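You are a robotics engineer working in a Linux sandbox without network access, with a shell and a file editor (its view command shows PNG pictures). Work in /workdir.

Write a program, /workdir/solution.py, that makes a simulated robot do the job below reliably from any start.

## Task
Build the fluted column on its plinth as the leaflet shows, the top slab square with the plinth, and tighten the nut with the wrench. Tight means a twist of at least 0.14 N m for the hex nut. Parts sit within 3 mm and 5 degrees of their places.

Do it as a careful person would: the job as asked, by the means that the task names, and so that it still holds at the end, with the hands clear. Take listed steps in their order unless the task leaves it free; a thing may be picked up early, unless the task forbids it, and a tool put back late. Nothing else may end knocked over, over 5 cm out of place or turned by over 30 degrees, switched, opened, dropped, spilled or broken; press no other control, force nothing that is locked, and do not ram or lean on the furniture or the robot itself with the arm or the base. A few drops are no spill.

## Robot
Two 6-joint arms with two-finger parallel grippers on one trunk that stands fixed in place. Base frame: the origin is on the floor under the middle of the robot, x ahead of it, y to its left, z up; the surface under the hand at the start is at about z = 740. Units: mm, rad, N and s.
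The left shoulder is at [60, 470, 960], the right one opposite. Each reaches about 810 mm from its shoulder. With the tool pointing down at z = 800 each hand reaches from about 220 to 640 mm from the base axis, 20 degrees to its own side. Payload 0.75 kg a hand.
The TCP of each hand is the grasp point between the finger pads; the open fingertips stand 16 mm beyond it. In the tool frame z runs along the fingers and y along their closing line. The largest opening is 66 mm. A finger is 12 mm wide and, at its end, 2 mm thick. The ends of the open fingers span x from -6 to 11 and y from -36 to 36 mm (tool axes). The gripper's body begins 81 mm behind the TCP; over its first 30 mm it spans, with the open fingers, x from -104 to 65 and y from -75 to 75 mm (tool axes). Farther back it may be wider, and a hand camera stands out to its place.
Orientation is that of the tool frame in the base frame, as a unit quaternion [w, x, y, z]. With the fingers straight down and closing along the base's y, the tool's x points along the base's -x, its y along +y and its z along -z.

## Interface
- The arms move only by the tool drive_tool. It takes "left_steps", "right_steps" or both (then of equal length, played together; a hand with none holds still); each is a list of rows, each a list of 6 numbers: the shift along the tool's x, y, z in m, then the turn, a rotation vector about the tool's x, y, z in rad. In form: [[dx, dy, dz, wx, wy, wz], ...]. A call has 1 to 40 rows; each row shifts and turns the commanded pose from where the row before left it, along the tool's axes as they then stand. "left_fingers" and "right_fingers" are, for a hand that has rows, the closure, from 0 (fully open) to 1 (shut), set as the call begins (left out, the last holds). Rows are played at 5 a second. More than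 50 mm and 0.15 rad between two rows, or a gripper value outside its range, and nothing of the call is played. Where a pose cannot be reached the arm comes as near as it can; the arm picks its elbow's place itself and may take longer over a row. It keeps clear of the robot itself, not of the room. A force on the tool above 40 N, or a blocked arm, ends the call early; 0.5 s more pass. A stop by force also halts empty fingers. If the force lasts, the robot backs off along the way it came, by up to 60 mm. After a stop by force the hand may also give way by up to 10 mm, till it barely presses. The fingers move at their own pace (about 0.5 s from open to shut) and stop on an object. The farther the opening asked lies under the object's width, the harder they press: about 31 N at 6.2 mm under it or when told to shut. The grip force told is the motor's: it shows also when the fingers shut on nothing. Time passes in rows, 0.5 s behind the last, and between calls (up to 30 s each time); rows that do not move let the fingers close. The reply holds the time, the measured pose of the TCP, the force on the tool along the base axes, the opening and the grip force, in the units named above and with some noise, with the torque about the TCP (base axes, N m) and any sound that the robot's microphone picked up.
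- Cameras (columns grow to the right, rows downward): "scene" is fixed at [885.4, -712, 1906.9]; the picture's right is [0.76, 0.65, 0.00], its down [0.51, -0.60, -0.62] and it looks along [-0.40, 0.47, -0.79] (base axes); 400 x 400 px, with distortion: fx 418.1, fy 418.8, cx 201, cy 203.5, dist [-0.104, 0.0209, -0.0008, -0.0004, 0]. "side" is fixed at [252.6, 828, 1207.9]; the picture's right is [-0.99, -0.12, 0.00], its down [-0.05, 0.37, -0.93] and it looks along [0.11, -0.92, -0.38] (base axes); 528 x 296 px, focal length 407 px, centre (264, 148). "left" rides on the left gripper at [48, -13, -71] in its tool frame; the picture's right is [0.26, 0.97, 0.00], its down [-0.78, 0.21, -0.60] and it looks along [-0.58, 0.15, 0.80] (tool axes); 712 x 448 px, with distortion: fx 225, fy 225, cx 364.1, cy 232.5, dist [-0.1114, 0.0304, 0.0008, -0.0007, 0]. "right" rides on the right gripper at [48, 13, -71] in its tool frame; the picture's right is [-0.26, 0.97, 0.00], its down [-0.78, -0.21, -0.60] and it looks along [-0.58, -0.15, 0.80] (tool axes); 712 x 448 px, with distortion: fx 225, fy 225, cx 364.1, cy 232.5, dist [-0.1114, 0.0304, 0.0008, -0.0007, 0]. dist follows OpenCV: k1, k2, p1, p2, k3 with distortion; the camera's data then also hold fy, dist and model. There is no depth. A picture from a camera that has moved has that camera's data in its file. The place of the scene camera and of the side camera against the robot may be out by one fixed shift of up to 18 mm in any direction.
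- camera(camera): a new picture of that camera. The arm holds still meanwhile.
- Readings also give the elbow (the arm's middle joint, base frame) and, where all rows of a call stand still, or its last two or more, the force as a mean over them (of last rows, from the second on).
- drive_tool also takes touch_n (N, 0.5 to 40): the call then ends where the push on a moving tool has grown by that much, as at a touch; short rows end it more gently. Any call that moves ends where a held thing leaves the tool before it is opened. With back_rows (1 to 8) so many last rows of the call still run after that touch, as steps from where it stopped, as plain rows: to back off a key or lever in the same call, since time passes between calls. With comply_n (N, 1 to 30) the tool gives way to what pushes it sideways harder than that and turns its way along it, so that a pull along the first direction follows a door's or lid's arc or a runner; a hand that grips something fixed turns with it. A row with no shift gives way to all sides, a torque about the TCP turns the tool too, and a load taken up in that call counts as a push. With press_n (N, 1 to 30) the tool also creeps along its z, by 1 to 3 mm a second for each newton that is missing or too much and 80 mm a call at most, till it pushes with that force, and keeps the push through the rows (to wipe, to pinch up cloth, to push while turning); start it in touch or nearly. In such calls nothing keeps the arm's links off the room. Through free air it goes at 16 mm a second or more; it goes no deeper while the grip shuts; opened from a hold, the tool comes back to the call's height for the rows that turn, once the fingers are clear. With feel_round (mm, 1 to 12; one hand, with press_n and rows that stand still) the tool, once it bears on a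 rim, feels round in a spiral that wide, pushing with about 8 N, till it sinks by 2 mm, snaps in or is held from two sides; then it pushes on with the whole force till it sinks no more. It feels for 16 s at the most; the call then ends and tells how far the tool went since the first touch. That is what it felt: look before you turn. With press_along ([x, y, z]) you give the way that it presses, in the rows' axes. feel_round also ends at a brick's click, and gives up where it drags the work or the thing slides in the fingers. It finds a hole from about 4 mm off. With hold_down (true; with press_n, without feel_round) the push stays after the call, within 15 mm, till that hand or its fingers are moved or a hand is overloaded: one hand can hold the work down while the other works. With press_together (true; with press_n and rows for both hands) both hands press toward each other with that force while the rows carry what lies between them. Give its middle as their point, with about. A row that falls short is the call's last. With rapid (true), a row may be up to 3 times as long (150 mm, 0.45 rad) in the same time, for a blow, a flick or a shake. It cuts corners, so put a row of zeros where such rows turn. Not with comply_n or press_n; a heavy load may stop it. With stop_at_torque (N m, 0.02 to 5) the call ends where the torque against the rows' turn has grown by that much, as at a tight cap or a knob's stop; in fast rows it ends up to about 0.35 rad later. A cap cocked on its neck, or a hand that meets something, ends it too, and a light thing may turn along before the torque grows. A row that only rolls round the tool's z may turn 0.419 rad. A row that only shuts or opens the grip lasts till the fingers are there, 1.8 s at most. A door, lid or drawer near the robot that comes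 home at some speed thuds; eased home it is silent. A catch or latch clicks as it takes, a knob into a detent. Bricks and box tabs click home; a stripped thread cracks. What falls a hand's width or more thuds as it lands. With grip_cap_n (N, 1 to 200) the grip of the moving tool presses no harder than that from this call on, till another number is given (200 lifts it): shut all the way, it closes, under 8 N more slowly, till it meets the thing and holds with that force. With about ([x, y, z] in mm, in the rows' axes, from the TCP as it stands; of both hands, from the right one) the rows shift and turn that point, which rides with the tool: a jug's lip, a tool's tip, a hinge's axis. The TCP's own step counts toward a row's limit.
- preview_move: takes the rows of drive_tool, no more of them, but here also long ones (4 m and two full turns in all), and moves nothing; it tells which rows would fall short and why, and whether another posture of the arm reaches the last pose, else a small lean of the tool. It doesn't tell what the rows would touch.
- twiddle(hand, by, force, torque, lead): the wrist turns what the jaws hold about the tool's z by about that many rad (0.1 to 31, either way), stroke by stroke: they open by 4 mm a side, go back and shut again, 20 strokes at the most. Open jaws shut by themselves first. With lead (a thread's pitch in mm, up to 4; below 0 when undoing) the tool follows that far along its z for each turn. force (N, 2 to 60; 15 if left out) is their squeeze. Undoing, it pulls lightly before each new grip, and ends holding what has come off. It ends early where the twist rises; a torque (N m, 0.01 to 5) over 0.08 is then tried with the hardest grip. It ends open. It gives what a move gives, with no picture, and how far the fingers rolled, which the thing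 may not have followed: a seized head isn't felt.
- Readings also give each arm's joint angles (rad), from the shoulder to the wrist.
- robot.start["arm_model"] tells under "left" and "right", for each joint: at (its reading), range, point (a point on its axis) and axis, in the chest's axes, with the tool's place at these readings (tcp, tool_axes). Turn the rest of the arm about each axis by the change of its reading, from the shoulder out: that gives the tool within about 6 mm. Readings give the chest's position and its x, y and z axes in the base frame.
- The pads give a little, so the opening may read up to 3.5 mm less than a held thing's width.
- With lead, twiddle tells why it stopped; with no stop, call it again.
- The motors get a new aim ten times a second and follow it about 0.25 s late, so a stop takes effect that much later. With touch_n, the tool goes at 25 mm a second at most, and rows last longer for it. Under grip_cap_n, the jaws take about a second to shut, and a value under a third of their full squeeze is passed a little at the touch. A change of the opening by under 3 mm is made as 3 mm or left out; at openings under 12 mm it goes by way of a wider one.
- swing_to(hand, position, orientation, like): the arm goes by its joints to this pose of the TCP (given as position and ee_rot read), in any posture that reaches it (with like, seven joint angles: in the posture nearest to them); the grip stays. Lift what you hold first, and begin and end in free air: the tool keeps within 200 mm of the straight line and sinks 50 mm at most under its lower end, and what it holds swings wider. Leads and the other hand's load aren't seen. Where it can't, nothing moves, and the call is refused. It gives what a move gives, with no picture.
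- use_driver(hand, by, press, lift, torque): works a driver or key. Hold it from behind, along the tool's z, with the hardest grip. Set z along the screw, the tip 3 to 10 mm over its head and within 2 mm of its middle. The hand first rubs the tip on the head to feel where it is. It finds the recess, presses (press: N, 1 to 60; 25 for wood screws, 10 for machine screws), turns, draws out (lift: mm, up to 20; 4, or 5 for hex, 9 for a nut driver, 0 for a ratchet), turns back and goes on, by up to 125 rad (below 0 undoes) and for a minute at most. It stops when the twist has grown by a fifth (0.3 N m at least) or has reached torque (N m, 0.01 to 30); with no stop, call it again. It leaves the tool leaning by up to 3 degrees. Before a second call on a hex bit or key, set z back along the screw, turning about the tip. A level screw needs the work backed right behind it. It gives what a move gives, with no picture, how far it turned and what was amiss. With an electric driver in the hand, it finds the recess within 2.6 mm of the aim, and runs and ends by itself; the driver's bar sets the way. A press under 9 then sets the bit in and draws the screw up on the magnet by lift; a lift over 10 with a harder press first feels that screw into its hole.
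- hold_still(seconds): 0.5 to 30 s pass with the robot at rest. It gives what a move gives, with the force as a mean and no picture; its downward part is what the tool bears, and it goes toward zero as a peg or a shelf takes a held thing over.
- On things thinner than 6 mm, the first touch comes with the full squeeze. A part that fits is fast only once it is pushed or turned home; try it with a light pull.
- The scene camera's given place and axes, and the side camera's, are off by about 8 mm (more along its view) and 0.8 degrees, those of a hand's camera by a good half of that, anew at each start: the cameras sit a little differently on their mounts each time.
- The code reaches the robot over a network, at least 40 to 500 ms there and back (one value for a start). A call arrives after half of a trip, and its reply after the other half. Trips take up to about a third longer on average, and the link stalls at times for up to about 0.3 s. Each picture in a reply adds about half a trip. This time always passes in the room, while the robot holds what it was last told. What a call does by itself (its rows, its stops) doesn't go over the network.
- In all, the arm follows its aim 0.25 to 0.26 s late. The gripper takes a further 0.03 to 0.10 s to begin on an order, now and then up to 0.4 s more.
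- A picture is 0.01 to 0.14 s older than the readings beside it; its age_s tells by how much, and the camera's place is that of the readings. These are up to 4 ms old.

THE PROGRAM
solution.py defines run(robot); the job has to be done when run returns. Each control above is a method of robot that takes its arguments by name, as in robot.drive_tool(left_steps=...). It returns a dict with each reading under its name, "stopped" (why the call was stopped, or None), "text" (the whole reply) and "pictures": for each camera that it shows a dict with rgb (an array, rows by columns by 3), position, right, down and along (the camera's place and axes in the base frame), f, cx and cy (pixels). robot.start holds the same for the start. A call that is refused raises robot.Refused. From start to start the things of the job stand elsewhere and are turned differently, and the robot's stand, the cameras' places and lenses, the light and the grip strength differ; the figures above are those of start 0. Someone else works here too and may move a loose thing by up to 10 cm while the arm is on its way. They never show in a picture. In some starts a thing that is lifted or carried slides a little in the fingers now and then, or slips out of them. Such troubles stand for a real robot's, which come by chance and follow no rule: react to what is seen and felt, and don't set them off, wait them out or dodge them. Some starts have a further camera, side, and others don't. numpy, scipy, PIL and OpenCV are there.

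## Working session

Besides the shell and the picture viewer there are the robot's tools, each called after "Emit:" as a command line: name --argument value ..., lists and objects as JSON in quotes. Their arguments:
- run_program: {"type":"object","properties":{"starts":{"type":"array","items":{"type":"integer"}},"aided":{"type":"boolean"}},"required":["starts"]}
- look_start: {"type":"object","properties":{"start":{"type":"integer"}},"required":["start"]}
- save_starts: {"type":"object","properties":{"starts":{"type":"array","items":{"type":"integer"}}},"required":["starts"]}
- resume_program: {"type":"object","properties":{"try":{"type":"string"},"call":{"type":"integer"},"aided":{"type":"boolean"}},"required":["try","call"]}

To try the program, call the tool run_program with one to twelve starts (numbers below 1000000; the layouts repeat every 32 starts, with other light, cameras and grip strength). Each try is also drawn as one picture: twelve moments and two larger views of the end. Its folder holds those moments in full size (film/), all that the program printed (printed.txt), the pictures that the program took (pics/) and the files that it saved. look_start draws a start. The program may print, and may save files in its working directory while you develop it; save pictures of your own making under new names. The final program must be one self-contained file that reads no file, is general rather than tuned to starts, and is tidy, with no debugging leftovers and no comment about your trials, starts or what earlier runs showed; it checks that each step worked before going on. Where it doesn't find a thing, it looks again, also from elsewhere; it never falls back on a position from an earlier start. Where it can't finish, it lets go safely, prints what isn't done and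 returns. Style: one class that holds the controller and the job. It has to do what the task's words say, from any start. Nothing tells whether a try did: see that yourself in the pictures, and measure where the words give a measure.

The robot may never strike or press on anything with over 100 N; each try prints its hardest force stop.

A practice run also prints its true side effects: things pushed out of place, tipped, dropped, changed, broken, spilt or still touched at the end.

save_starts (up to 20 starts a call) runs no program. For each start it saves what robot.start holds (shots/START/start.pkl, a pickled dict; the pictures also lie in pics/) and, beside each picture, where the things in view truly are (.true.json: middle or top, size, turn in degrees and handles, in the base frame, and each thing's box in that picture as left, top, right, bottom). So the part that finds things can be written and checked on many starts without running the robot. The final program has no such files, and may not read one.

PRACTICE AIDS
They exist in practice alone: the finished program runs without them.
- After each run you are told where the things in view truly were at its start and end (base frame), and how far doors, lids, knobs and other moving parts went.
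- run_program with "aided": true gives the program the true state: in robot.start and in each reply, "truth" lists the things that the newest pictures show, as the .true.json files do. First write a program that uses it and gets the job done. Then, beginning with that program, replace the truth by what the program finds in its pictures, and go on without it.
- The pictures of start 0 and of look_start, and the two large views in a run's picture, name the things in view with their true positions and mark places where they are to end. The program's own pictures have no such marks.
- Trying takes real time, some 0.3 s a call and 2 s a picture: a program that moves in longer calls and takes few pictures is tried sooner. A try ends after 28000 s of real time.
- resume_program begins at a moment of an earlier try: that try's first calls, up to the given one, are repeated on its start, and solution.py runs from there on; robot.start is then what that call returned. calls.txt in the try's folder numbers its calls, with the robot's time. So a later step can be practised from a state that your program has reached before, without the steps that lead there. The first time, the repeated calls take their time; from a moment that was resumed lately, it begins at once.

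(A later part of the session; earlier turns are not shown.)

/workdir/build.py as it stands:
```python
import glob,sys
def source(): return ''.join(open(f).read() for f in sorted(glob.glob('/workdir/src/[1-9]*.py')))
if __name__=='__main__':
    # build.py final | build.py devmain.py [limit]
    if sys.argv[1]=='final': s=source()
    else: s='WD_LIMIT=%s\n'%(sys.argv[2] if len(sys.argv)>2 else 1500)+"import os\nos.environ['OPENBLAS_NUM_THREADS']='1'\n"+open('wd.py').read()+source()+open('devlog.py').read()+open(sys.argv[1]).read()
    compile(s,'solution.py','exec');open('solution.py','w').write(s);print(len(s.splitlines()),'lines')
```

```bash
cd /workdir && cat src/70_job.py src/80_run.py x17.py
```

```text
    # ------------------------------------------------------------ the steps of the job

    def on_plinth(self, z):
        return self.plinth.pose @ shift(z=z)

    def off_axis(self, pose):
        return np.linalg.norm((pose[:3, 3] - self.plinth.pose[:3, 3])[:2])

    def seats(self, kind):
        """The empty places in the column for parts of this kind."""
        place = SEATS[kind.name][0]
        if kind is not STAVE:
            return alike(kind, self.plinth.pose @ place)
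        slots = [self.plinth.pose @ rot_z(k * np.pi / 4) @ place for k in range(8)]
        return [slot for slot in slots if all(gap(part.fitted, slot)[0] > 8 for part in self.column())]

    def note_if_seated(self, part):
        """Counts a part as fitted if it was seen in a place of its kind; the nut may be anywhere down the thread."""
        for seat in self.seats(part.kind):
            if part.kind is NUT:
                seat = seat @ shift(z=np.clip(part.pose[2, 3] - seat[2, 3], STRAP_TOP - ROD_TOP + 4.7, 0))
            off = inv(seat) @ part.pose
            if (np.abs([*off[:3, 3], *np.degrees([np.arccos(min(off[2, 2], 1)), heading(off)])]) < SEATS[part.kind.name][1]).all():
                part.fitted, part.pose = seat, seat @ rot_z(heading(off) * (part.kind is not STAVE))
                return

    def askew(self, kind):
        """The poses in which a top ring may hang on the tenons, caught on one of them."""
        room = (TENON_TOP - SEATS[kind.name][0][2, 3]) / (2 * kind.inner) if kind in TOP_RINGS else 0
        return [self.on_plinth(TENON_TOP) @ rot_z(way) @ shift(0.5 - kind.inner, 0, -1.85 * kind.inner * np.sin(tilt)) @ rot_y(-tilt) @ shift(kind.inner)
                for way in deg(np.arange(0, 360, 30)) for tilt in (0.62 * room, room) if room]

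    def seat(self, hand, seat):
        """Lets the load go over its place and looks whether it has come to rest there."""
        part = self.held[hand]
        self.let_go(hand, seat, self.askew(part.kind))
        self.note_if_seated(part)

    def fit_base_ring(self):
        part = self.loose(BASE_RING)[0]
        heights = (32, 32, 7, 3) if self.off_axis(part.pose) < 25 else (205, 32, 110, 7, 3)
        carry = self.bring(part, [([seat @ shift(z=z) for z in heights], 0) for seat in self.seats(BASE_RING)])
        hand, seat = carry.hand, carry.way[-1] @ shift(z=-3)
        self.guide(hand, [seat @ shift(z=9)], [1.5, 1.5, 1.5, 1, 1, 5], tries=2)
        self.gauge(hand)
        self.guide(hand, [seat @ shift(z=6.5)], [0.4, 0.4, 1.0, 0.7, 0.7, 5], speed=2)
        drop = max(STEP_TOP - PLINTH_TOP + 0.3 - self.fingertip_level(hand), 1)
        self.guide(hand, [seat @ shift(z=drop)], [0.6, 0.6, 1.2, 1.5, 1.5, 5], speed=2, tries=3, touching=True)
        self.seat(hand, seat)

    def fingertip_level(self, hand):
        """The height of the fingertips' lower corner in the load's own axes."""
        return apply(inv(self.held[hand].in_hand), TIP + [[TIP_HALF, 0, 0], [-TIP_HALF, 0, 0]])[:, 2].min()

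    def fit_stave(self):
        """Stands the next stave in a slot: of all pairings of staves with slots, a pair that is easy now."""
        for part in self.loose():
            if part.kind is not STAVE and self.setbacks < 2 and self.hemmed_in_later(part):
                self.bring(part, [])
        staves, slots = self.loose(STAVE), self.seats(STAVE)
        astray = [part for part in staves if self.off_axis(part.pose) < 65]
        if astray:
            staves, slots = astray[:1], [min(slots, key=lambda slot: gap(slot, astray[0].pose)[0])]
        ways = [[([slot @ shift(22, 0, 34)] * 2 + [slot @ shift(-0.8, 0, 22), slot @ shift(-0.7, 0, drop)], extra)
                 for drop, extra in ((3, 0), (10, 1))] for slot in slots]
        puts = [self.puts(staves[0], way, ignoring=staves) for way in ways]
        ideal = np.array([carry_costs(self.takes(part, ignoring=staves), puts) for part in staves])
        puts = [self.puts(Part(STAVE, None), way) for way in ways]
        present = np.array([carry_costs(self.takes(part), puts) for part in staves])
        urgent = np.array([self.hemmed_in_later(part) for part in staves])[:, None]
        i, j = min(zip(*linear_sum_assignment(ideal + 0.3 * present)), key=lambda pair: (present - 0.5 * ideal - 12 * urgent)[pair])
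        carry = self.bring(staves[i], ways[j])
        hand, way = carry.hand, carry.way
        self.guide(hand, [way[2] @ shift(6)], [2, 1.0, 1.5, 0.6, 0.8, 2], tries=3)
        for inward in 0, 0.7, 1.3, 0.3:
            self.guide(hand, [way[2] @ shift(-inward)], [0.7, 0.7, 1.4, 0.4, 0.5, 1.2], speed=3, tries=6, touching=True)
            self.guide(hand, [way[3] @ shift(-inward)], [1.5, 0.8, 1.8, 0.5, 0.6, 1.5], speed=3, tries=4, touching=True)
            self.gauge(hand)
            if (inv(slots[j]) @ self.load_pose(hand))[2, 3] < 13.5:
                return self.seat(hand, slots[j])
            self.guide(hand, [way[2] @ shift(2, 0, 3)], [2, 2, 2, 1, 1, 3], speed=3, tries=0)
            if self.watcher:
                self.gauge(hand)
            else:
                self.watch(hand, [way[3], way[2]], (25, 55))
        raise Trouble("the stave does not go into its slot")

    def fit_top_ring(self, kind):
        """Slips a ring over the tenons like a lid, the side away from the fingers first, and lets it slide home.

        If it is caught on a tenon, that side goes first the next time."""
        stages, rise = dipping(kind), shift(z=TENON_TOP - SEATS[kind.name][0][2, 3])
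        carry = self.bring(self.loose(kind)[0], [([seat @ rise @ step for step in [shift(z=20) @ stages[0], *stages, shift(z=1.5)]], 0)
                                                 for seat in self.seats(kind)[::max(kind.turns // 8, 1)]])
        hand, top = carry.hand, carry.way[-1] @ shift(z=-1.5)
        home = shift(0.6 if kind is SLAB else 3, 0, -6.3) @ rot_y(-deg(3))
        self.watch(hand, carry.way[1:], (18, 45))
        for attempt in range(6):
            self.guide(hand, [top @ stages[1]], [1.2, 0.6, 1.2, 0.7, 1, 2], speed=2.5, tries=5, touching=True)
            self.guide(hand, [top @ step for step in stages[2:] + [home]], [1.2, 1.5, 1.0, 1.5, 1.5, 2], speed=1.5, tries=2, touching=True)
            self.gauge(hand)
            rim = apply(inv(top) @ self.load_pose(hand), at_height(circle(kind.inner), 0))
            if rim[:, 2].max() < -2.0:
                return self.seat(hand, top @ inv(rise))
            self.guide(hand, [top @ shift(z=6) @ stages[-1], top @ stages[0]], [3, 3, 3, 2, 2, 3], speed=3, tries=0)
            self.gauge(hand)
            stages = dipping(kind, mirrored=rim[rim[:, 2].argmax(), 1] < 0)
        raise Trouble(f"the {kind.name} does not go over the tenons")

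    def thread_on(self, hand, top, depth):
        """Lowers the load's hole over the rod's tip by so much, feeling round if it lands on the tip; top is its pose there."""
        feeling = [shift(x, y, -2.0) for x, y in [(0, 0), *circle(1.6, 10), (1.6, 0), (0, 0)]]
        for attempt in range(4):
            self.guide(hand, [top @ shift(z=2.5)], [0.4, 0.4, 0.9, 0.8, 0.8, 2], speed=4)
            for steps in [], feeling:
                self.guide(hand, [top @ step for step in steps + [shift(z=-depth)]], [1, 1, 1, 1, 1, 2], speed=1.5, tries=0, touching=True)
                self.gauge(hand)
                if (inv(top) @ self.load_pose(hand))[2, 3] < -depth / 2:
                    return
            self.guide(hand, [top @ shift(z=6)], [2, 2, 2, 2, 2, 3], speed=3, tries=0)
            self.gauge(hand)
        raise Trouble(f"the {self.held[hand].kind.name} does not go onto the rod")

    def fit_strap(self):
        part = self.loose(STRAP)[0]
        heights = (26, 26, 8, 1) if self.off_axis(part.pose) < 8 else (32, 23, 8, 1)
        carry = self.bring(part, [([seat @ shift(z=z) for z in heights], 0) for seat in self.seats(STRAP)])
        seat = carry.way[-1] @ shift(z=-1)
        self.watch(carry.hand, [carry.way[1], seat, seat @ shift(z=ROD_TOP - SLAB_TOP)], (12, 40))
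        self.thread_on(carry.hand, seat @ shift(z=ROD_TOP - SLAB_TOP), 5.5)
        self.guide(carry.hand, [seat @ shift(z=1.5)], [1.5, 1.5, 1.2, 1.5, 1.5, 0.8], speed=2.5, tries=4, touching=True)
        self.seat(carry.hand, seat)

    def start_nut(self):
        """Sets the nut on the rod's thread and gives it its first turn."""
        part, tops = self.loose(NUT)[0], [self.on_plinth(ROD_TOP) @ rot_z(yaw) for yaw in deg(np.arange(0, 360, 15))]
        ways = [([top @ shift(z=20), top @ shift(z=7)] + [top @ shift(z=-4) @ rot_z(-a) for a in deg(np.arange(0, sweep + 1, 30))], extra)
                for top in tops for sweep, extra in ((120, 0), (60, 1.5))]
        carry = self.bring(part, ways)
        hand, sweep = carry.hand, deg(30) * (len(carry.way) - 3)
        self.watch(hand, carry.way[1:], (12, 40))
        self.thread_on(hand, carry.way[2] @ shift(z=4), 4.7)
        seat = carry.way[2] @ shift(z=-0.7)
        with suppress(Trouble):
            self.swivel(hand, self.local @ seat, inv(part.in_hand), 0, -sweep, PITCH * sweep / (2 * np.pi))
        self.seat(hand, seat @ rot_z(-sweep))

    def nut_on_rod(self):
        return next(part for part in self.column() if part.kind is NUT)

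    def spot_nut(self, nut, view):
        """Finds the nut's height and turn on the rod; returns how far (rad) it is turned from where it was thought."""
        self.local = self.sight(view)
        view.move(inv(self.local))
        fit = best_fit(NUT.mesh, [nut.pose @ rot_z(a) for a in deg([0, 20, -20])], [view], [0.7, 0.7, 1.5, 0.03, 0.03, 0.2],
                       self.blockers([nut]))
        if fit.score < 0.3:
            raise Trouble("the nut is not to be seen on the rod")
        off = wrap(heading(inv(nut.pose) @ fit.pose), np.pi / 3)
        nut.pose = self.on_plinth(fit.pose[2, 3] - self.plinth.pose[2, 3]) @ rot_z(heading(inv(self.plinth.pose) @ nut.pose) + off)
        nut.fitted = nut.pose
        return off

    def plan_strokes(self, nut):
        """The hand and grasp, the nut's pose at the start of a stroke, and the widest sweep that is easy."""
        solids, best = self.standing([nut], sunk=4), None
        for sweep, hand, pose in itertools.product(deg([180, 120, 60]), SIDE, alike(NUT, nut.pose)):
            station = Station(hand, NUT, [pose @ rot_z(-a) for a in np.linspace(sweep + 0.05, -0.15, 9)], solids, 8, self.whim(NUT))
            for k in np.argsort(station.bound):
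                rest = NUT.grasps[k].cost + 10 / sweep
                if station.bound[k] + rest < (best.cost if best else np.inf) and np.isfinite(station.cost(k)):
                    best = Record(cost=station.bound[k] + rest, hand=hand, grasp=NUT.grasps[k], start=pose, sweep=sweep)
        if not best:
            raise Trouble("no hand can turn the nut")
        return best

    def spin(self, hand, axis, hold, start, stop):
        """Grips the nut lightly, turns it from one angle toward the other and lets go; returns the angle reached."""
        T = axis @ rot_z(start) @ hold
        self.slide(hand, T, speed=3, rest=1, learn=False)
        self.settle(hand, T, shift(*TIP), [1.5, 1.2, 1.1, 2, 2, 3], tries=2, learn=False)
        self.fingers(hand, 0, rest=2, grip_cap_n=LIGHT_GRIP)
        try:
            self.swivel(hand, axis, hold, start, stop, PITCH * (start - stop) / (2 * np.pi))
        except Trouble:
            stop = (start + stop) / 2 + heading(rot_z(-(start + stop) / 2) @ inv(axis) @ self.tool(hand) @ inv(hold))
        self.fingers(hand, NUT_CLEAR, grip_cap_n=200)
        return stop

    def run_nut_down(self):
        """Spins the nut down to the strap.  The last strokes are odd twelfths of a turn, so its flats show if it stays behind."""
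        nut = self.nut_on_rod()
        plan, twelfth = self.plan_strokes(nut), deg(30)
        hand, tool = plan.hand, plan.grasp.tool
        nut.pose = plan.start
        self.park(OTHER[hand])
        self.fingers(hand, NUT_CLEAR)
        self.travel(hand, inverse(hand, nut.pose @ shift(z=16) @ tool))
        self.slide(hand, nut.pose @ shift(z=4) @ tool, rest=2)
        self.spot_nut(nut, self.picture(hand))
        heights, stalls = [nut.pose[2, 3] - self.on_plinth(STRAP_TOP)[2, 3]], 0
        while stalls < 2:
            left = heights[-1]
            if len(heights) > 100 or (len(heights) > 20 and left > 1.5 and heights[-20] - left < 0.8):
                raise Trouble("the nut does not run down")
            level = shift(z=self.on_plinth(STRAP_TOP + left)[2, 3] - plan.start[2, 3]) @ plan.start
            start, stop = wrap(heading(inv(level) @ nut.pose) + twelfth / 2, 2 * twelfth) - twelfth / 2, -plan.sweep
            if left < 0.5 + plan.sweep / 4 or (len(heights) > 10 and heights[-10] - left < 0.3):
                stop = start - twelfth * (3 if start - stop > 2.8 * twelfth and not stalls else 1)
            stop = self.spin(hand, self.local @ level, shift(z=-np.clip(left - 1.2, -0.4, 2)) @ tool, start, stop)
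            sunk, anew = PITCH * (start - stop) / (2 * np.pi), wrap(stop + twelfth / 2, 2 * twelfth) - twelfth / 2
            with suppress(Trouble):
                self.swivel(hand, self.local @ level @ shift(z=2.5 - sunk), tool, stop, anew, -1.0, deg(7.8), rest=2)
            self.trail[hand] = [shift(z=25) @ self.tool(hand)]
            nut.pose = level @ shift(z=-sunk) @ rot_z(anew)
            behind = self.spot_nut(nut, self.picture(hand))
            heights.append(0.7 * (left - sunk) + 0.3 * (nut.pose[2, 3] - self.on_plinth(STRAP_TOP)[2, 3]))
            stalls = stalls + 1 if abs(behind) > deg(11) and left < 1.5 else 0
        self.withdraw(hand)
        self.snug, self.turned = True, 0.0

    def twist_felt(self, hand):
        """The clockwise twist (N m) on the load, from the last joint's torque and from how far that joint trails."""
        axis, trailing = self.tool(hand)[:3, 2], SIDE[hand] * (self.read_joints(hand) - self.command[hand])[5]
        return ((ROLL_STIFFNESS * trailing - axis @ self.reply[hand + "_wrist_torque"]) / 2 - ROLL_FRICTION) / abs(axis[2])

    def jaw_angle(self, hand, axis):
        return heading(inv(axis) @ self.load_pose(hand))

    def on_flats(self, hand, axis):
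        """Looks whether the spanner's jaw is well round the nut."""
        self.gauge(hand)
        along, across, above = (rot_z(-self.jaw_angle(hand, axis)) @ inv(axis) @ self.load_pose(hand))[:3, 3]
        return along > -3.5 and abs(across) < 2.5 and above < 3.0

    def set_spanner(self, hand, jaw):
        """Slides the jaw onto the nut's flats, rocking it if it sticks; False if it does not get there."""
        self.guide(hand, [jaw @ shift(-17)], [1.5, 1.0, 1.2, 1, 0.7, 1], speed=2.5, tries=3)
        self.gauge(hand)
        self.guide(hand, [jaw @ shift(-15)], [1.5, 0.5, 0.7, 1, 0.7, 0.8], speed=2.5, tries=6)
        for rocking in [0], [-5, 5, 0], [-10, 10, -5, 0]:
            self.guide(hand, [jaw @ rot_z(deg(angle)) @ shift(0.5) for angle in rocking], [1.2, 1.2, 1.2, 1, 1, 1],
                       speed=2, tries=1, touching=True)
            if self.on_flats(hand, jaw):
                return True
        return False

    def pull_spanner(self, hand, axis, stop):
        """Turns the spanner toward this angle bit by bit, until the nut is tight or the jaw is no longer round it."""
        nut, angle = self.nut_on_rod(), self.jaw_angle(hand, axis)
        for bit in range(14):
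            step = min(np.clip(TIGHT_TURN + deg(4) - self.turned, deg(9), deg(18)), angle - stop)
            if self.tight or step < deg(6):
                return
            self.swivel(hand, self.local @ axis, shift(0.5) @ inv(self.held[hand].in_hand), angle, angle - step, step=deg(2.2), rest=2)
            twist, seated = self.twist_felt(hand), self.on_flats(hand, axis)
            before, angle = angle, self.jaw_angle(hand, axis)
            nut.pose = nut.fitted = axis @ rot_z(angle + PLAY - FLATS) @ shift(z=-JAW_RISE)
            self.turned += before - angle - PLAY * (bit == 0)
            if not seated:
                return
            self.tight = twist > (TIGHT if self.turned > TIGHT_TURN else 3 * TIGHT)

    def recount(self, nut):
        """Lets the watching hand look whether the nut stands as the spanner should have left it."""
        reckoned = nut.pose
        with suppress(Trouble):
            behind = self.spot_nut(nut, self.picture(self.watcher))
            if abs(behind) > deg(12):
                reckoned, self.turned = reckoned @ rot_z(behind), max(self.turned - behind % deg(60), 0)
        nut.pose = nut.fitted = reckoned

    def strokes(self, nut):
        """Ways for the spanner onto the nut and round it.  It goes on most readily in line with the arm, which gives sideways."""
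        for hand, k, lost, sweep in itertools.product(SIDE, range(6), deg([0, 15, 30, 45]), deg([105, 75])):
            jaw = self.on_plinth(STRAP_TOP + JAW_RISE) @ rot_z(heading(inv(self.plinth.pose) @ nut.pose) + FLATS + k * np.pi / 3)
            askew = np.arccos(np.clip(jaw[:2, 0] @ unit((jaw[:3, 3] - SHOULDER[hand])[:2]), -1, 1))
            first = jaw @ rot_z(lost)
            yield ([first @ shift(z=20) @ BESIDE, first @ BESIDE]
                   + [first @ rot_z(-angle) @ shift(x) for angle in np.linspace(0, sweep, 4) for x in (-20, 0)],
                   (askew / deg(35)) ** 2 + (deg(105) - sweep + lost) / deg(45), hand)

    def tighten(self):
        """Sets the spanner on the nut's flats and turns it, stroke by stroke, until the nut is tight."""
        nut, part = self.nut_on_rod(), self.loose(SPANNER)[0]
        carry = self.bring(part, list(self.strokes(nut)))
        hand, first = carry.hand, carry.way[3]
        last, angle = heading(inv(first) @ carry.way[-1]), 0.0
        self.watch(hand, carry.way[1:], (28, 55))
        for stroke in range(8):
            start = 0.05 - (heading(inv(nut.pose) @ first) - FLATS + 0.05) % deg(60)
            if abs(start - angle) > 0.02:
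                self.swivel(hand, self.local @ first, BESIDE @ inv(part.in_hand), angle, start, rest=2)
            try:
                if self.set_spanner(hand, first @ rot_z(start)):
                    self.pull_spanner(hand, first, last)
            finally:
                angle = self.jaw_angle(hand, first) + deg(4)
                jaw, tool = self.local @ first @ rot_z(angle), inv(part.in_hand)
                self.withdraw(hand, jaw @ tool, jaw @ shift(-20) @ tool, jaw @ BESIDE @ tool, speed=3, rest=2)
            if self.watcher:
                self.recount(nut)
            if self.tight:
                self.withdraw(hand, shift(z=20) @ self.tool(hand))
                return self.unload(hand)
            self.gauge(hand)
        raise Trouble("the nut does not come tight")

    def return_spanner(self):
        carry = self.bring(self.loose(SPANNER)[0], [([shift(z=LIFT) @ self.spanner_home] * 2 + [self.spanner_home], 0)])
        self.lower(carry.hand, self.spanner_home)

    # ------------------------------------------------------------ the job as a whole

    def spanner_is_home(self):
        if self.spanner_home is None:
            return True
        return any(part.in_hand is None and np.less(gap(part.pose, self.spanner_home), (25, 0.2)).all() for part in self.loose(SPANNER))

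    def steps_left(self):
        """What is still to do, in the leaflet's order: in words, the kind of thing that it takes, and how."""
        methods = {BASE_RING.name: self.fit_base_ring, STAVE.name: self.fit_stave, STRAP.name: self.fit_strap, NUT.name: self.start_nut}
        steps = [(f"fit the {kind.name}", kind, methods.get(kind.name, functools.partial(self.fit_top_ring, kind)))
                 for kind in LEAFLET_ORDER[1:] for count in range(self.missing(kind) + len(self.loose(kind)))]
        steps += [("run the nut down", NUT, self.run_nut_down)] * (not self.snug)
        steps += [("tighten the nut", SPANNER, self.tighten)] * (not self.tight)
        return steps + [("put the spanner back", SPANNER, self.return_spanner)] * (not self.spanner_is_home())

    def free_hand(self, hand):
        """After a step went wrong: backs the hand out, sets down what it still holds, and parks it."""
        load = self.held[hand]
        if load:
            self.reply = self.robot.hold_still(seconds=1.0)
            if self.width(hand) < 4:
                load.pose, load.in_hand, self.held[hand] = self.tool(hand) @ load.in_hand, None, None
                self.parts.remove(load)
                self.lost.append(load)
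        elif self.width(hand) >= 4 and self.reply[hand + "_finger_force"] > 2:
            self.fingers(hand, self.width(hand) + 12, rest=3, grip_cap_n=200)
        with suppress(Trouble):
            self.withdraw(hand)
        if self.held[hand]:
            with suppress(Trouble):
                self.unload(hand)
        self.park(hand)
        if self.held[hand]:
            raise Trouble(f"the {load.kind.name} could not be set down")
        self.fingers(hand, OPEN, grip_cap_n=200)

    def free_hands(self):
        for hand in sorted(SIDE, key=lambda hand: self.tool(hand)[2, 3]):
            self.free_hand(hand)

    def advance(self):
        """Does the next step, looking over the table first if anything is in doubt."""
        if not self.calibrated:
            self.take_stock(self.calibrate())
        elif self.in_doubt:
            self.free_hands()
            self.take_stock(self.tour(scatter=1.0))
        self.in_doubt, before = False, self.steps_left()
        if not before:
            return
        words, kind, step = before[0]
        if not self.loose(kind) and step != self.run_nut_down:
            raise Trouble(f"no {kind.name} is to be seen")
        step()
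        if [words for words, _, _ in self.steps_left()] == [words for words, _, _ in before]:
            self.setbacks += 1
            print(f"Could not {words} this time.")
        else:
            self.setbacks = 0

    def build(self):
        for attempt in range(MOST_STEPS):
            if not (self.steps_left() or self.in_doubt) or self.setbacks > MOST_SETBACKS or self.reply["t"] > MOST_SECONDS:
                break
            try:
                self.advance()
            except Trouble as trouble:
                self.setbacks, self.in_doubt = self.setbacks + 1, True
                print(f"Looking again, because {trouble}.")
        for attempt in range(3):
            with suppress(Trouble):
                self.free_hands()
                break
        left = dict.fromkeys(words for words, _, _ in self.steps_left())
        print("Not done: " + ", ".join(left) + "." if left else "The column is built and its nut is tight.")


def run(robot):
    ColumnBuilder(robot).build()
def run(robot):
    r=Counted(robot);r.cap=2200;b=ColumnBuilder(r);b.G=np.eye(4);job_spies();print(os.getcwd())
    guarded(b,b.build)
```

```bash
cd /workdir && cp -r src src_017 && python3 build.py x17.py 1500 && python3 -c "import ast;ast.parse(open('solution.py').read())" && wc -l solution.py && cat wd.py
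```

```text
2538 lines
2538 solution.py
import threading as _th, os as _os, sys as _sys, time as _tm, faulthandler as _fh
def _watch(limit=WD_LIMIT):
    _tm.sleep(limit); print('WATCHDOG', flush=True); _fh.dump_traceback(_sys.__stderr__); _os._exit(3)
_th.Thread(target=_watch, daemon=True).start()
```

```bash
cd /workdir && cat build.py && head -12 solution.py && cat devlog.py
```

```text
import glob,sys
def source(): return ''.join(open(f).read() for f in sorted(glob.glob('/workdir/src/[1-9]*.py')))
if __name__=='__main__':
    # build.py final | build.py devmain.py [limit]
    if sys.argv[1]=='final': s=source()
    else: s='WD_LIMIT=%s\n'%(sys.argv[2] if len(sys.argv)>2 else 1500)+"import os\nos.environ['OPENBLAS_NUM_THREADS']='1'\n"+open('wd.py').read()+source()+open('devlog.py').read()+open(sys.argv[1]).read()
    compile(s,'solution.py','exec');open('solution.py','w').write(s);print(len(s.splitlines()),'lines')
WD_LIMIT=1500
import os
os.environ['OPENBLAS_NUM_THREADS']='1'
import threading as _th, os as _os, sys as _sys, time as _tm, faulthandler as _fh
def _watch(limit=WD_LIMIT):
    _tm.sleep(limit); print('WATCHDOG', flush=True); _fh.dump_traceback(_sys.__stderr__); _os._exit(3)
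_th.Thread(target=_watch, daemon=True).start()
"""Builds the fluted column and tightens its nut.  Units: mm, rad, N; poses are 4 x 4 matrices."""
import functools
import itertools
from contextlib import suppress
from types import SimpleNamespace as Record

import pickle,time,traceback
np.set_printoptions(precision=2,suppress=True,linewidth=170)
class OutOfTime(BaseException): pass
class Counted:
    cap=1e9
    def __init__(s,robot,n=0): s._r=robot;s.n=n;s.start=robot.start;s.Refused=robot.Refused;s.truth=robot.start.get('truth');s.t=robot.start.get('t',0);s.seen={t['name']:t for t in s.truth or []}
    def __getattr__(s,k):
        f=getattr(s._r,k)
        def g(**a):
            if s.t>s.cap: raise OutOfTime()
            s.n+=1;o=f(**a);s.t=o.get('t',s.t)
            if o.get('stopped') or any('out of reach' in k or 'fall short' in k for k in o): print('   !! call',s.n,k,o.get('stopped'),[k_+': '+str(o[k_])[:150] for k_ in o if 'reach' in k_ or 'short' in k_])
            for k_ in o:
                if 'sound' in k_ or 'heard' in k_: print('   ~~ call',s.n,k_,o[k_])
            if 'truth' in o and o.get('pictures'):
                s.truth=o['truth']
                for t in s.truth: s.seen[t['name']]=t
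            return o
        return g
def pack(views): return [{k:x for k,x in v.__dict__.items() if k not in('tones','clear')} for v in views]

import glob
KIND={'fluted stave':STAVE,'base ring':BASE_RING,'thin neck ring':NECK_RING,'flared ring':FLARED_RING,'square top slab':SLAB,'steel strap':STRAP,'hex nut':NUT,'spanner':SPANNER,'column plinth':PLINTH}
LEAF={0:(607,-260,-7),4:(740,-200,0),38:(700,-275,1),45:(660,-85,5),52:(620,-270,3),63:(700,-140,-3)}
def truth_pose(t):
    k=KIND[t['name']];T=shift(*t['centre'][:2],t['foot_top_z'][0])@rot_z(deg(t['yaw']))
    if k is PLINTH: T=T@rot_z(np.pi/2)
    if k is SPANNER: T=T@shift(76.5,2,1)@rot_z(deg(13.8))
    if k is STAVE and t['tilt']>45: T=shift(*t['centre'])@rot_z(deg(t['yaw']))@rot_y(-np.pi/2)@shift(z=-81)
    return T
def fixtures_for(P,leaf=None):
    x,y,a=leaf or (P[0,3]+200,P[1,3]-220,0)
    return [Part(BOARD,P@shift(-155,30)),Part(RACK,P@shift(-30,240)),Part(LEAFLET,shift(x,y,P[2,3])@rot_z(deg(a))@shift(97))]
KINDS={k.name:k for k in [*KIND.values(),BOARD,RACK,LEAFLET]};KINDS['unseen']=UNSEEN;UNSEEN.name='unseen'
class _P(pickle.Pickler):
    def persistent_id(s,o): return o.name if isinstance(o,Record) and any(o is k for k in KINDS.values()) else None
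class _U(pickle.Unpickler):
    def persistent_load(s,n): return KINDS[n]
def _mk(cls,d):
    o=cls.__new__(cls);o.__dict__.update(d);return o
def save(b,name=None,**extra):
    d={k:v for k,v in b.__dict__.items() if k not in('robot','reply','parts','held','plinth','lost','fixtures','survey') and not callable(v)}
    for k in 'parts','lost','fixtures': d['_'+k]=[dict(p.__dict__) for p in getattr(b,k)]
    d['_held']={h:b.parts.index(p) if p else None for h,p in b.held.items()};d['_stand']=dict(STAND)
    d['_survey']=b.survey and dict(b.survey.__dict__,views=[],layers={},inland=b.survey.inland.astype(np.float16))
    d['_reply']={k:v for k,v in b.reply.items() if k!='pictures'};d['_n']=b.robot.n;d['_extra']=extra
    _P(open(name or 'ck_%d.pkl'%b.robot.n,'wb')).dump(d)
def load(robot,path):
    d=_U(open(path,'rb')).load();n=d.pop('_n');r=Counted(robot,n) if robot else None;b=ColumnBuilder.__new__(ColumnBuilder);b.robot=r
    for k in 'parts','lost','fixtures': setattr(b,k,[_mk(Part,p) for p in d.pop('_'+k)])
    b.held={h:None if i is None else b.parts[i] for h,i in d.pop('_held').items()};STAND.update(d.pop('_stand'))
    S=d.pop('_survey');b.survey=S and _mk(Survey,dict(S,inland=S['inland'].astype(float)))
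    b.plinth=next((p for p in b.parts if p.kind is PLINTH),None);b.reply=d.pop('_reply');b.extra=d.pop('_extra');b.__dict__.update(d);return b
def six(T): return pose_twist(T)*[1,1,1,57.3,57.3,57.3]
def spy(name,after=None,before=None):
    f=getattr(ColumnBuilder,name)
    def g(b,*a,**k):
        pre=before(b,*a,**k) if before else None
        o=f(b,*a,**k)
        if after:
            m=after(b,o,pre,*a,**k)
            if m is not None: print('%4d %5.0fs %-7s'%(b.robot.n,b.robot.t,name),m,flush=True)
        return o
    setattr(ColumnBuilder,name,g)
SHOTS=[]
def _shot(b,o,pre,*a,**k):
    SHOTS.append(dict(n=b.robot.n,local=b.local,view={k:x for k,x in o.__dict__.items() if k not in('tones','clear','rgb')},errors=b.errors,truth=b.robot.truth,
                      parts=[(p.kind.name,p.pose,p.in_hand,[h for h in SIDE if b.held[h] is p],p.fitted) for p in b.parts]))
def true_near(b,part):
    c=apply(inv(b.G)@part.pose,part.kind.mesh.middle);L=[t for t in b.robot.truth or [] if KIND.get(t['name']) is part.kind]
    if not L: return ''
    t=min(L,key=lambda t:np.linalg.norm(t['centre']-c));return 'TRUE c%s yaw %s tilt %s'%(np.array(t['centre'])-c,t['yaw'],t['tilt'])
TRACK=[]
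def _pl_before(b,hand,commands,rest=0,**k): return b.read_joints(hand),b.command[hand].copy(),b.robot.t
def _pl_after(b,o,pre,hand,commands,rest=0,**k):
    TRACK.append(dict(n=b.robot.n,hand=hand,q0=pre[0],c0=pre[1],t0=pre[2],t=b.robot.t,commands=np.array(commands),rest=rest,q=b.read_joints(hand),ok=o,opt=k,aim=b.__dict__.get('_aim'),held=b.held[hand] and b.held[hand].kind.name,F=b.reply[hand+'_contact_force'],M=b.reply[hand+'_wrist_torque'],w=b.width(hand)));b._aim=None
def _tr_before(b,hand,path,*a,**k): b._aim=path[-1]-b.errors[hand][:6]
def dump_track(): pickle.dump(TRACK,open('track.pkl','wb'));pickle.dump(SHOTS,open('shots.pkl','wb'))
def to_file():
    import builtins
    f=open('log.txt','w');globals()['print']=lambda *a,**k:builtins.print(*a,file=f,flush=True)
def spies():
    to_file()
    spy('picture',_shot);spy('play',_pl_after,_pl_before);spy('track',None,_tr_before)
    spy('take',lambda b,o,pre,p,c,**k:'%s %s w%.1f lean %.0f cost %.1f width %.1f at %s'%(p.kind.name,c.hand,c.grasp.width,np.degrees(c.grasp.lean),c.cost,b.width(c.hand),p.pose[:3,3].round()))
    spy('check',lambda b,o,pre,p,*a,**k:'%s score %.2f n%d moved %s'%(p.kind.name,o.score,o.count,six(inv(pre)@o.pose).round(1)),lambda b,p,*a,**k:p.pose)
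    spy('gauge',lambda b,o,pre,h,*a,**k:'score %.2f n%d doubt %s moved %s local %s'%(o.score,o.count,o.doubt[:3].round(1),six(inv(pre)@o.pose).round(1),(apply(b.local,b.tool(h)[:3,3])-b.tool(h)[:3,3]).round(1)),lambda b,h,*a,**k:b.held[h].in_hand)
    spy('guide',lambda b,o,pre,h,P,*a,**k:'z%.1f calls %d off %s F%s'%(P[-1][2,3]-b.plinth.pose[2,3],b.robot.n-pre,(-o*[1,1,1,57.3,57.3,57.3]).round(1),np.round(b.reply[h+'_contact_force'])),lambda b,*a,**k:b.robot.n)
    spy('spot_nut',lambda b,o,pre,p,v:'z%.2f behind %.0f %s'%(p.pose[2,3]-b.plinth.pose[2,3]-STRAP_TOP,np.degrees(o),tr(b,NUT)))
    spy('twist_felt',lambda b,o,pre,h:'%.2f turned %.0f w%.1f'%(o,np.degrees(b.turned),b.width(h)))
    def _w(b,o,pre,h,P,e):
        if not b.watcher: return 'NO WATCHER'
        d=(b.tool(b.watcher)@MOUNT[b.watcher])[:3,3]-P[-1][:3,3];own=(b.tool(h)@MOUNT[h])[:3,3]-P[-1][:3,3]
        return 'dist %.0f elev %.0f az-own %.0f'%(np.linalg.norm(d),np.degrees(np.arcsin(unit(d)[2])),np.degrees(wrap(np.arctan2(d[1],d[0])-np.arctan2(own[1],own[0]),2*np.pi)))
    spy('watch',_w)
    def _f(b,o,pre,h,A):
        a=b.jaw_angle(h,A);J=rot_z(-a)@inv(A)@b.load_pose(h);r=np.degrees(wrap(heading(b.load_pose(h))-np.arctan2(*(A[:3,3]-SHOULDER[h])[1::-1]),2*np.pi))
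        return '%s jaw %s radial%+.0f yaw %.0f nut %s slab %s'%(o,six(J).round(1)[:5],r,np.degrees(heading(b.load_pose(h))),tr(b,NUT),tr(b,SLAB))
    spy('on_flats',_f);spy('recount',lambda b,o,pre,p:'turned %.0f tight %s strap %s'%(np.degrees(b.turned),b.tight,tr(b,STRAP)))
    spy('plan_strokes',lambda b,o,pre,p:'%s lean %.0f sweep %.0f cost %.1f'%(o.hand,np.degrees(o.grasp.lean),np.degrees(o.sweep),o.cost))
    spy('let_go',lambda b,o,pre,h,P,*a:'off %s %s'%(six(inv(P)@pre.pose).round(1),true_rel(b,pre)),lambda b,h,*a:b.held[h])
def true_rel(b,part):
    c=apply(inv(b.G)@part.pose,part.kind.mesh.middle);L=[t for t in b.robot.truth or [] if KIND.get(t['name']) is part.kind]
    if not L: return ''
    t=min(L,key=lambda t:np.linalg.norm(t['centre']-c));P=apply(inv(b.G),b.plinth.pose[:3,3]);d=np.array(t['centre'])-P.round()
    return 'TRUE %s r%.1f az%.0f yaw %s tilt %s'%(d,np.hypot(*d[:2]),np.degrees(np.arctan2(d[1],d[0])),t['yaw'],t['tilt'])

def tr(b,kind):
    L=[t for t in b.robot.truth or [] if KIND.get(t['name']) is kind]
    if not L: return 'unseen'
    t=L[0];P=apply(inv(b.G),b.plinth.pose[:3,3]).round();return 'T%s y%s t%s'%(np.array(t['centre'])-P,t['yaw'],t['tilt'])
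def fm(b,h,A):
    F=np.array(b.reply.get(h+'_mean force',b.reply[h+'_contact_force']),float);M=np.array(b.reply[h+'_wrist_torque'],float);r=(b.tool(h)[:3,3]-A[:3,3])/1000
    return 'F%s tz%.2f w%.1f g%.1f'%(F.round(0),(M+np.cross(r,F))[2],b.width(h),b.reply[h+'_finger_force'])

def stock_text(b):
    out=[]
    for p in b.loose():
        c=apply(p.pose,p.kind.mesh.middle);out.append('%s%s%s'%(p.kind.name[:6],c.round().astype(int).tolist(),'' if is_level(p.pose) else '/'))
    return 'fitted %d missing %s | %s'%(len(b.column()),[k.name for k in KIND.values() if b.missing(k)],' '.join(out))
def _workplace(b,o,pre):
    t=b.robot.seen.get('column plinth');b.G=np.eye(4)
    if t: b.G=b.plinth.pose@inv(min(alike(PLINTH,truth_pose(t)),key=lambda T:abs(heading(T))))
    return 'plinth %s G %s fixtures %s'%(b.plinth.pose[:3,3].round(1),(b.plinth.pose[:3,3]-apply(inv(b.G),b.plinth.pose[:3,3])).round(1),[(f.kind.name,f.pose[:2,3].round().tolist()) for f in b.fixtures])
def _adv(b):
    save(b);dump_track();print('---- %4d %5.0fs cpu %.0f  next: %s%s'%(b.robot.n,b.robot.t,time.process_time(),[w for w,_,_ in b.steps_left()][:1],' (in doubt)'*b.in_doubt))
def job_spies():
    spies()
    spy('find_workplace',_workplace);spy('advance',None,_adv);spy('take_stock',lambda b,o,pre,v:'%d views '%len(v)+stock_text(b))
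    spy('inspect_nut',lambda b,o,pre,p:'score %.2f n%d tilt %.0f z %.1f %s'%(o.score,o.count,np.degrees(np.arccos(min(1,p.pose[2,2]))),p.pose[2,3]-b.table,true_near(b,p)))
    spy('tug_clear',lambda b,o,pre,p:p.kind.name);spy('set_aside',lambda b,o,pre,g:'%s %s'%([p.kind.name for p in g],o));spy('free_hand',lambda b,o,pre,h:h)
    def note(b,kind,fits):
        if len(fits)==1 and hasattr(fits[0],'likeness') and b.plinth and b.off_axis(fits[0].pose)<45 and len(b.column())>1: print('     still_there',kind.name,'score %.2f n%d likeness %.2f'%(fits[0].score,fits[0].count,fits[0].likeness))
    ColumnBuilder.note=note
def guarded(b,f):
    try: f()
    except OutOfTime: print('OUT OF TIME')
    except Exception: print(traceback.format_exc())
    dump_track();import resource,builtins
    m='END calls %d t %.0f cpu %.0f rss %d left %s'%(b.robot.n,b.robot.t,time.process_time(),resource.getrusage(resource.RUSAGE_SELF).ru_maxrss//1000,list(dict.fromkeys(w for w,_,_ in b.steps_left()))[:2]);print(m);builtins.print(m)
```

```bash
cd /workdir && ls runs/016_start149 | head -30; grep -rl "WD_LIMIT" runs/016_start149 runs/015_start98 2>/dev/null | head; grep -h "^WD_LIMIT" runs/016_start149/*.py runs/015_start98/*.py 2>/dev/null; grep -l WATCHDOG runs/*/printed.txt | head
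```

```text
calls.txt
ck_0.pkl
ck_164.pkl
ck_185.pkl
ck_205.pkl
ck_225.pkl
ck_255.pkl
ck_279.pkl
ck_307.pkl
ck_335.pkl
ck_360.pkl
ck_385.pkl
ck_406.pkl
ck_427.pkl
ck_449.pkl
ck_503.pkl
ck_611.pkl
ck_75.pkl
film
film.png
log.txt
pics
printed.txt
shots.pkl
solution.py
track.pkl
runs/016_start149/solution.py
runs/015_start98/solution.py
WD_LIMIT=6300
WD_LIMIT=5400
```

```bash
cd /workdir && python3 build.py x17.py 6300 && head -1 solution.py
```

```text
2538 lines
WD_LIMIT=6300
```

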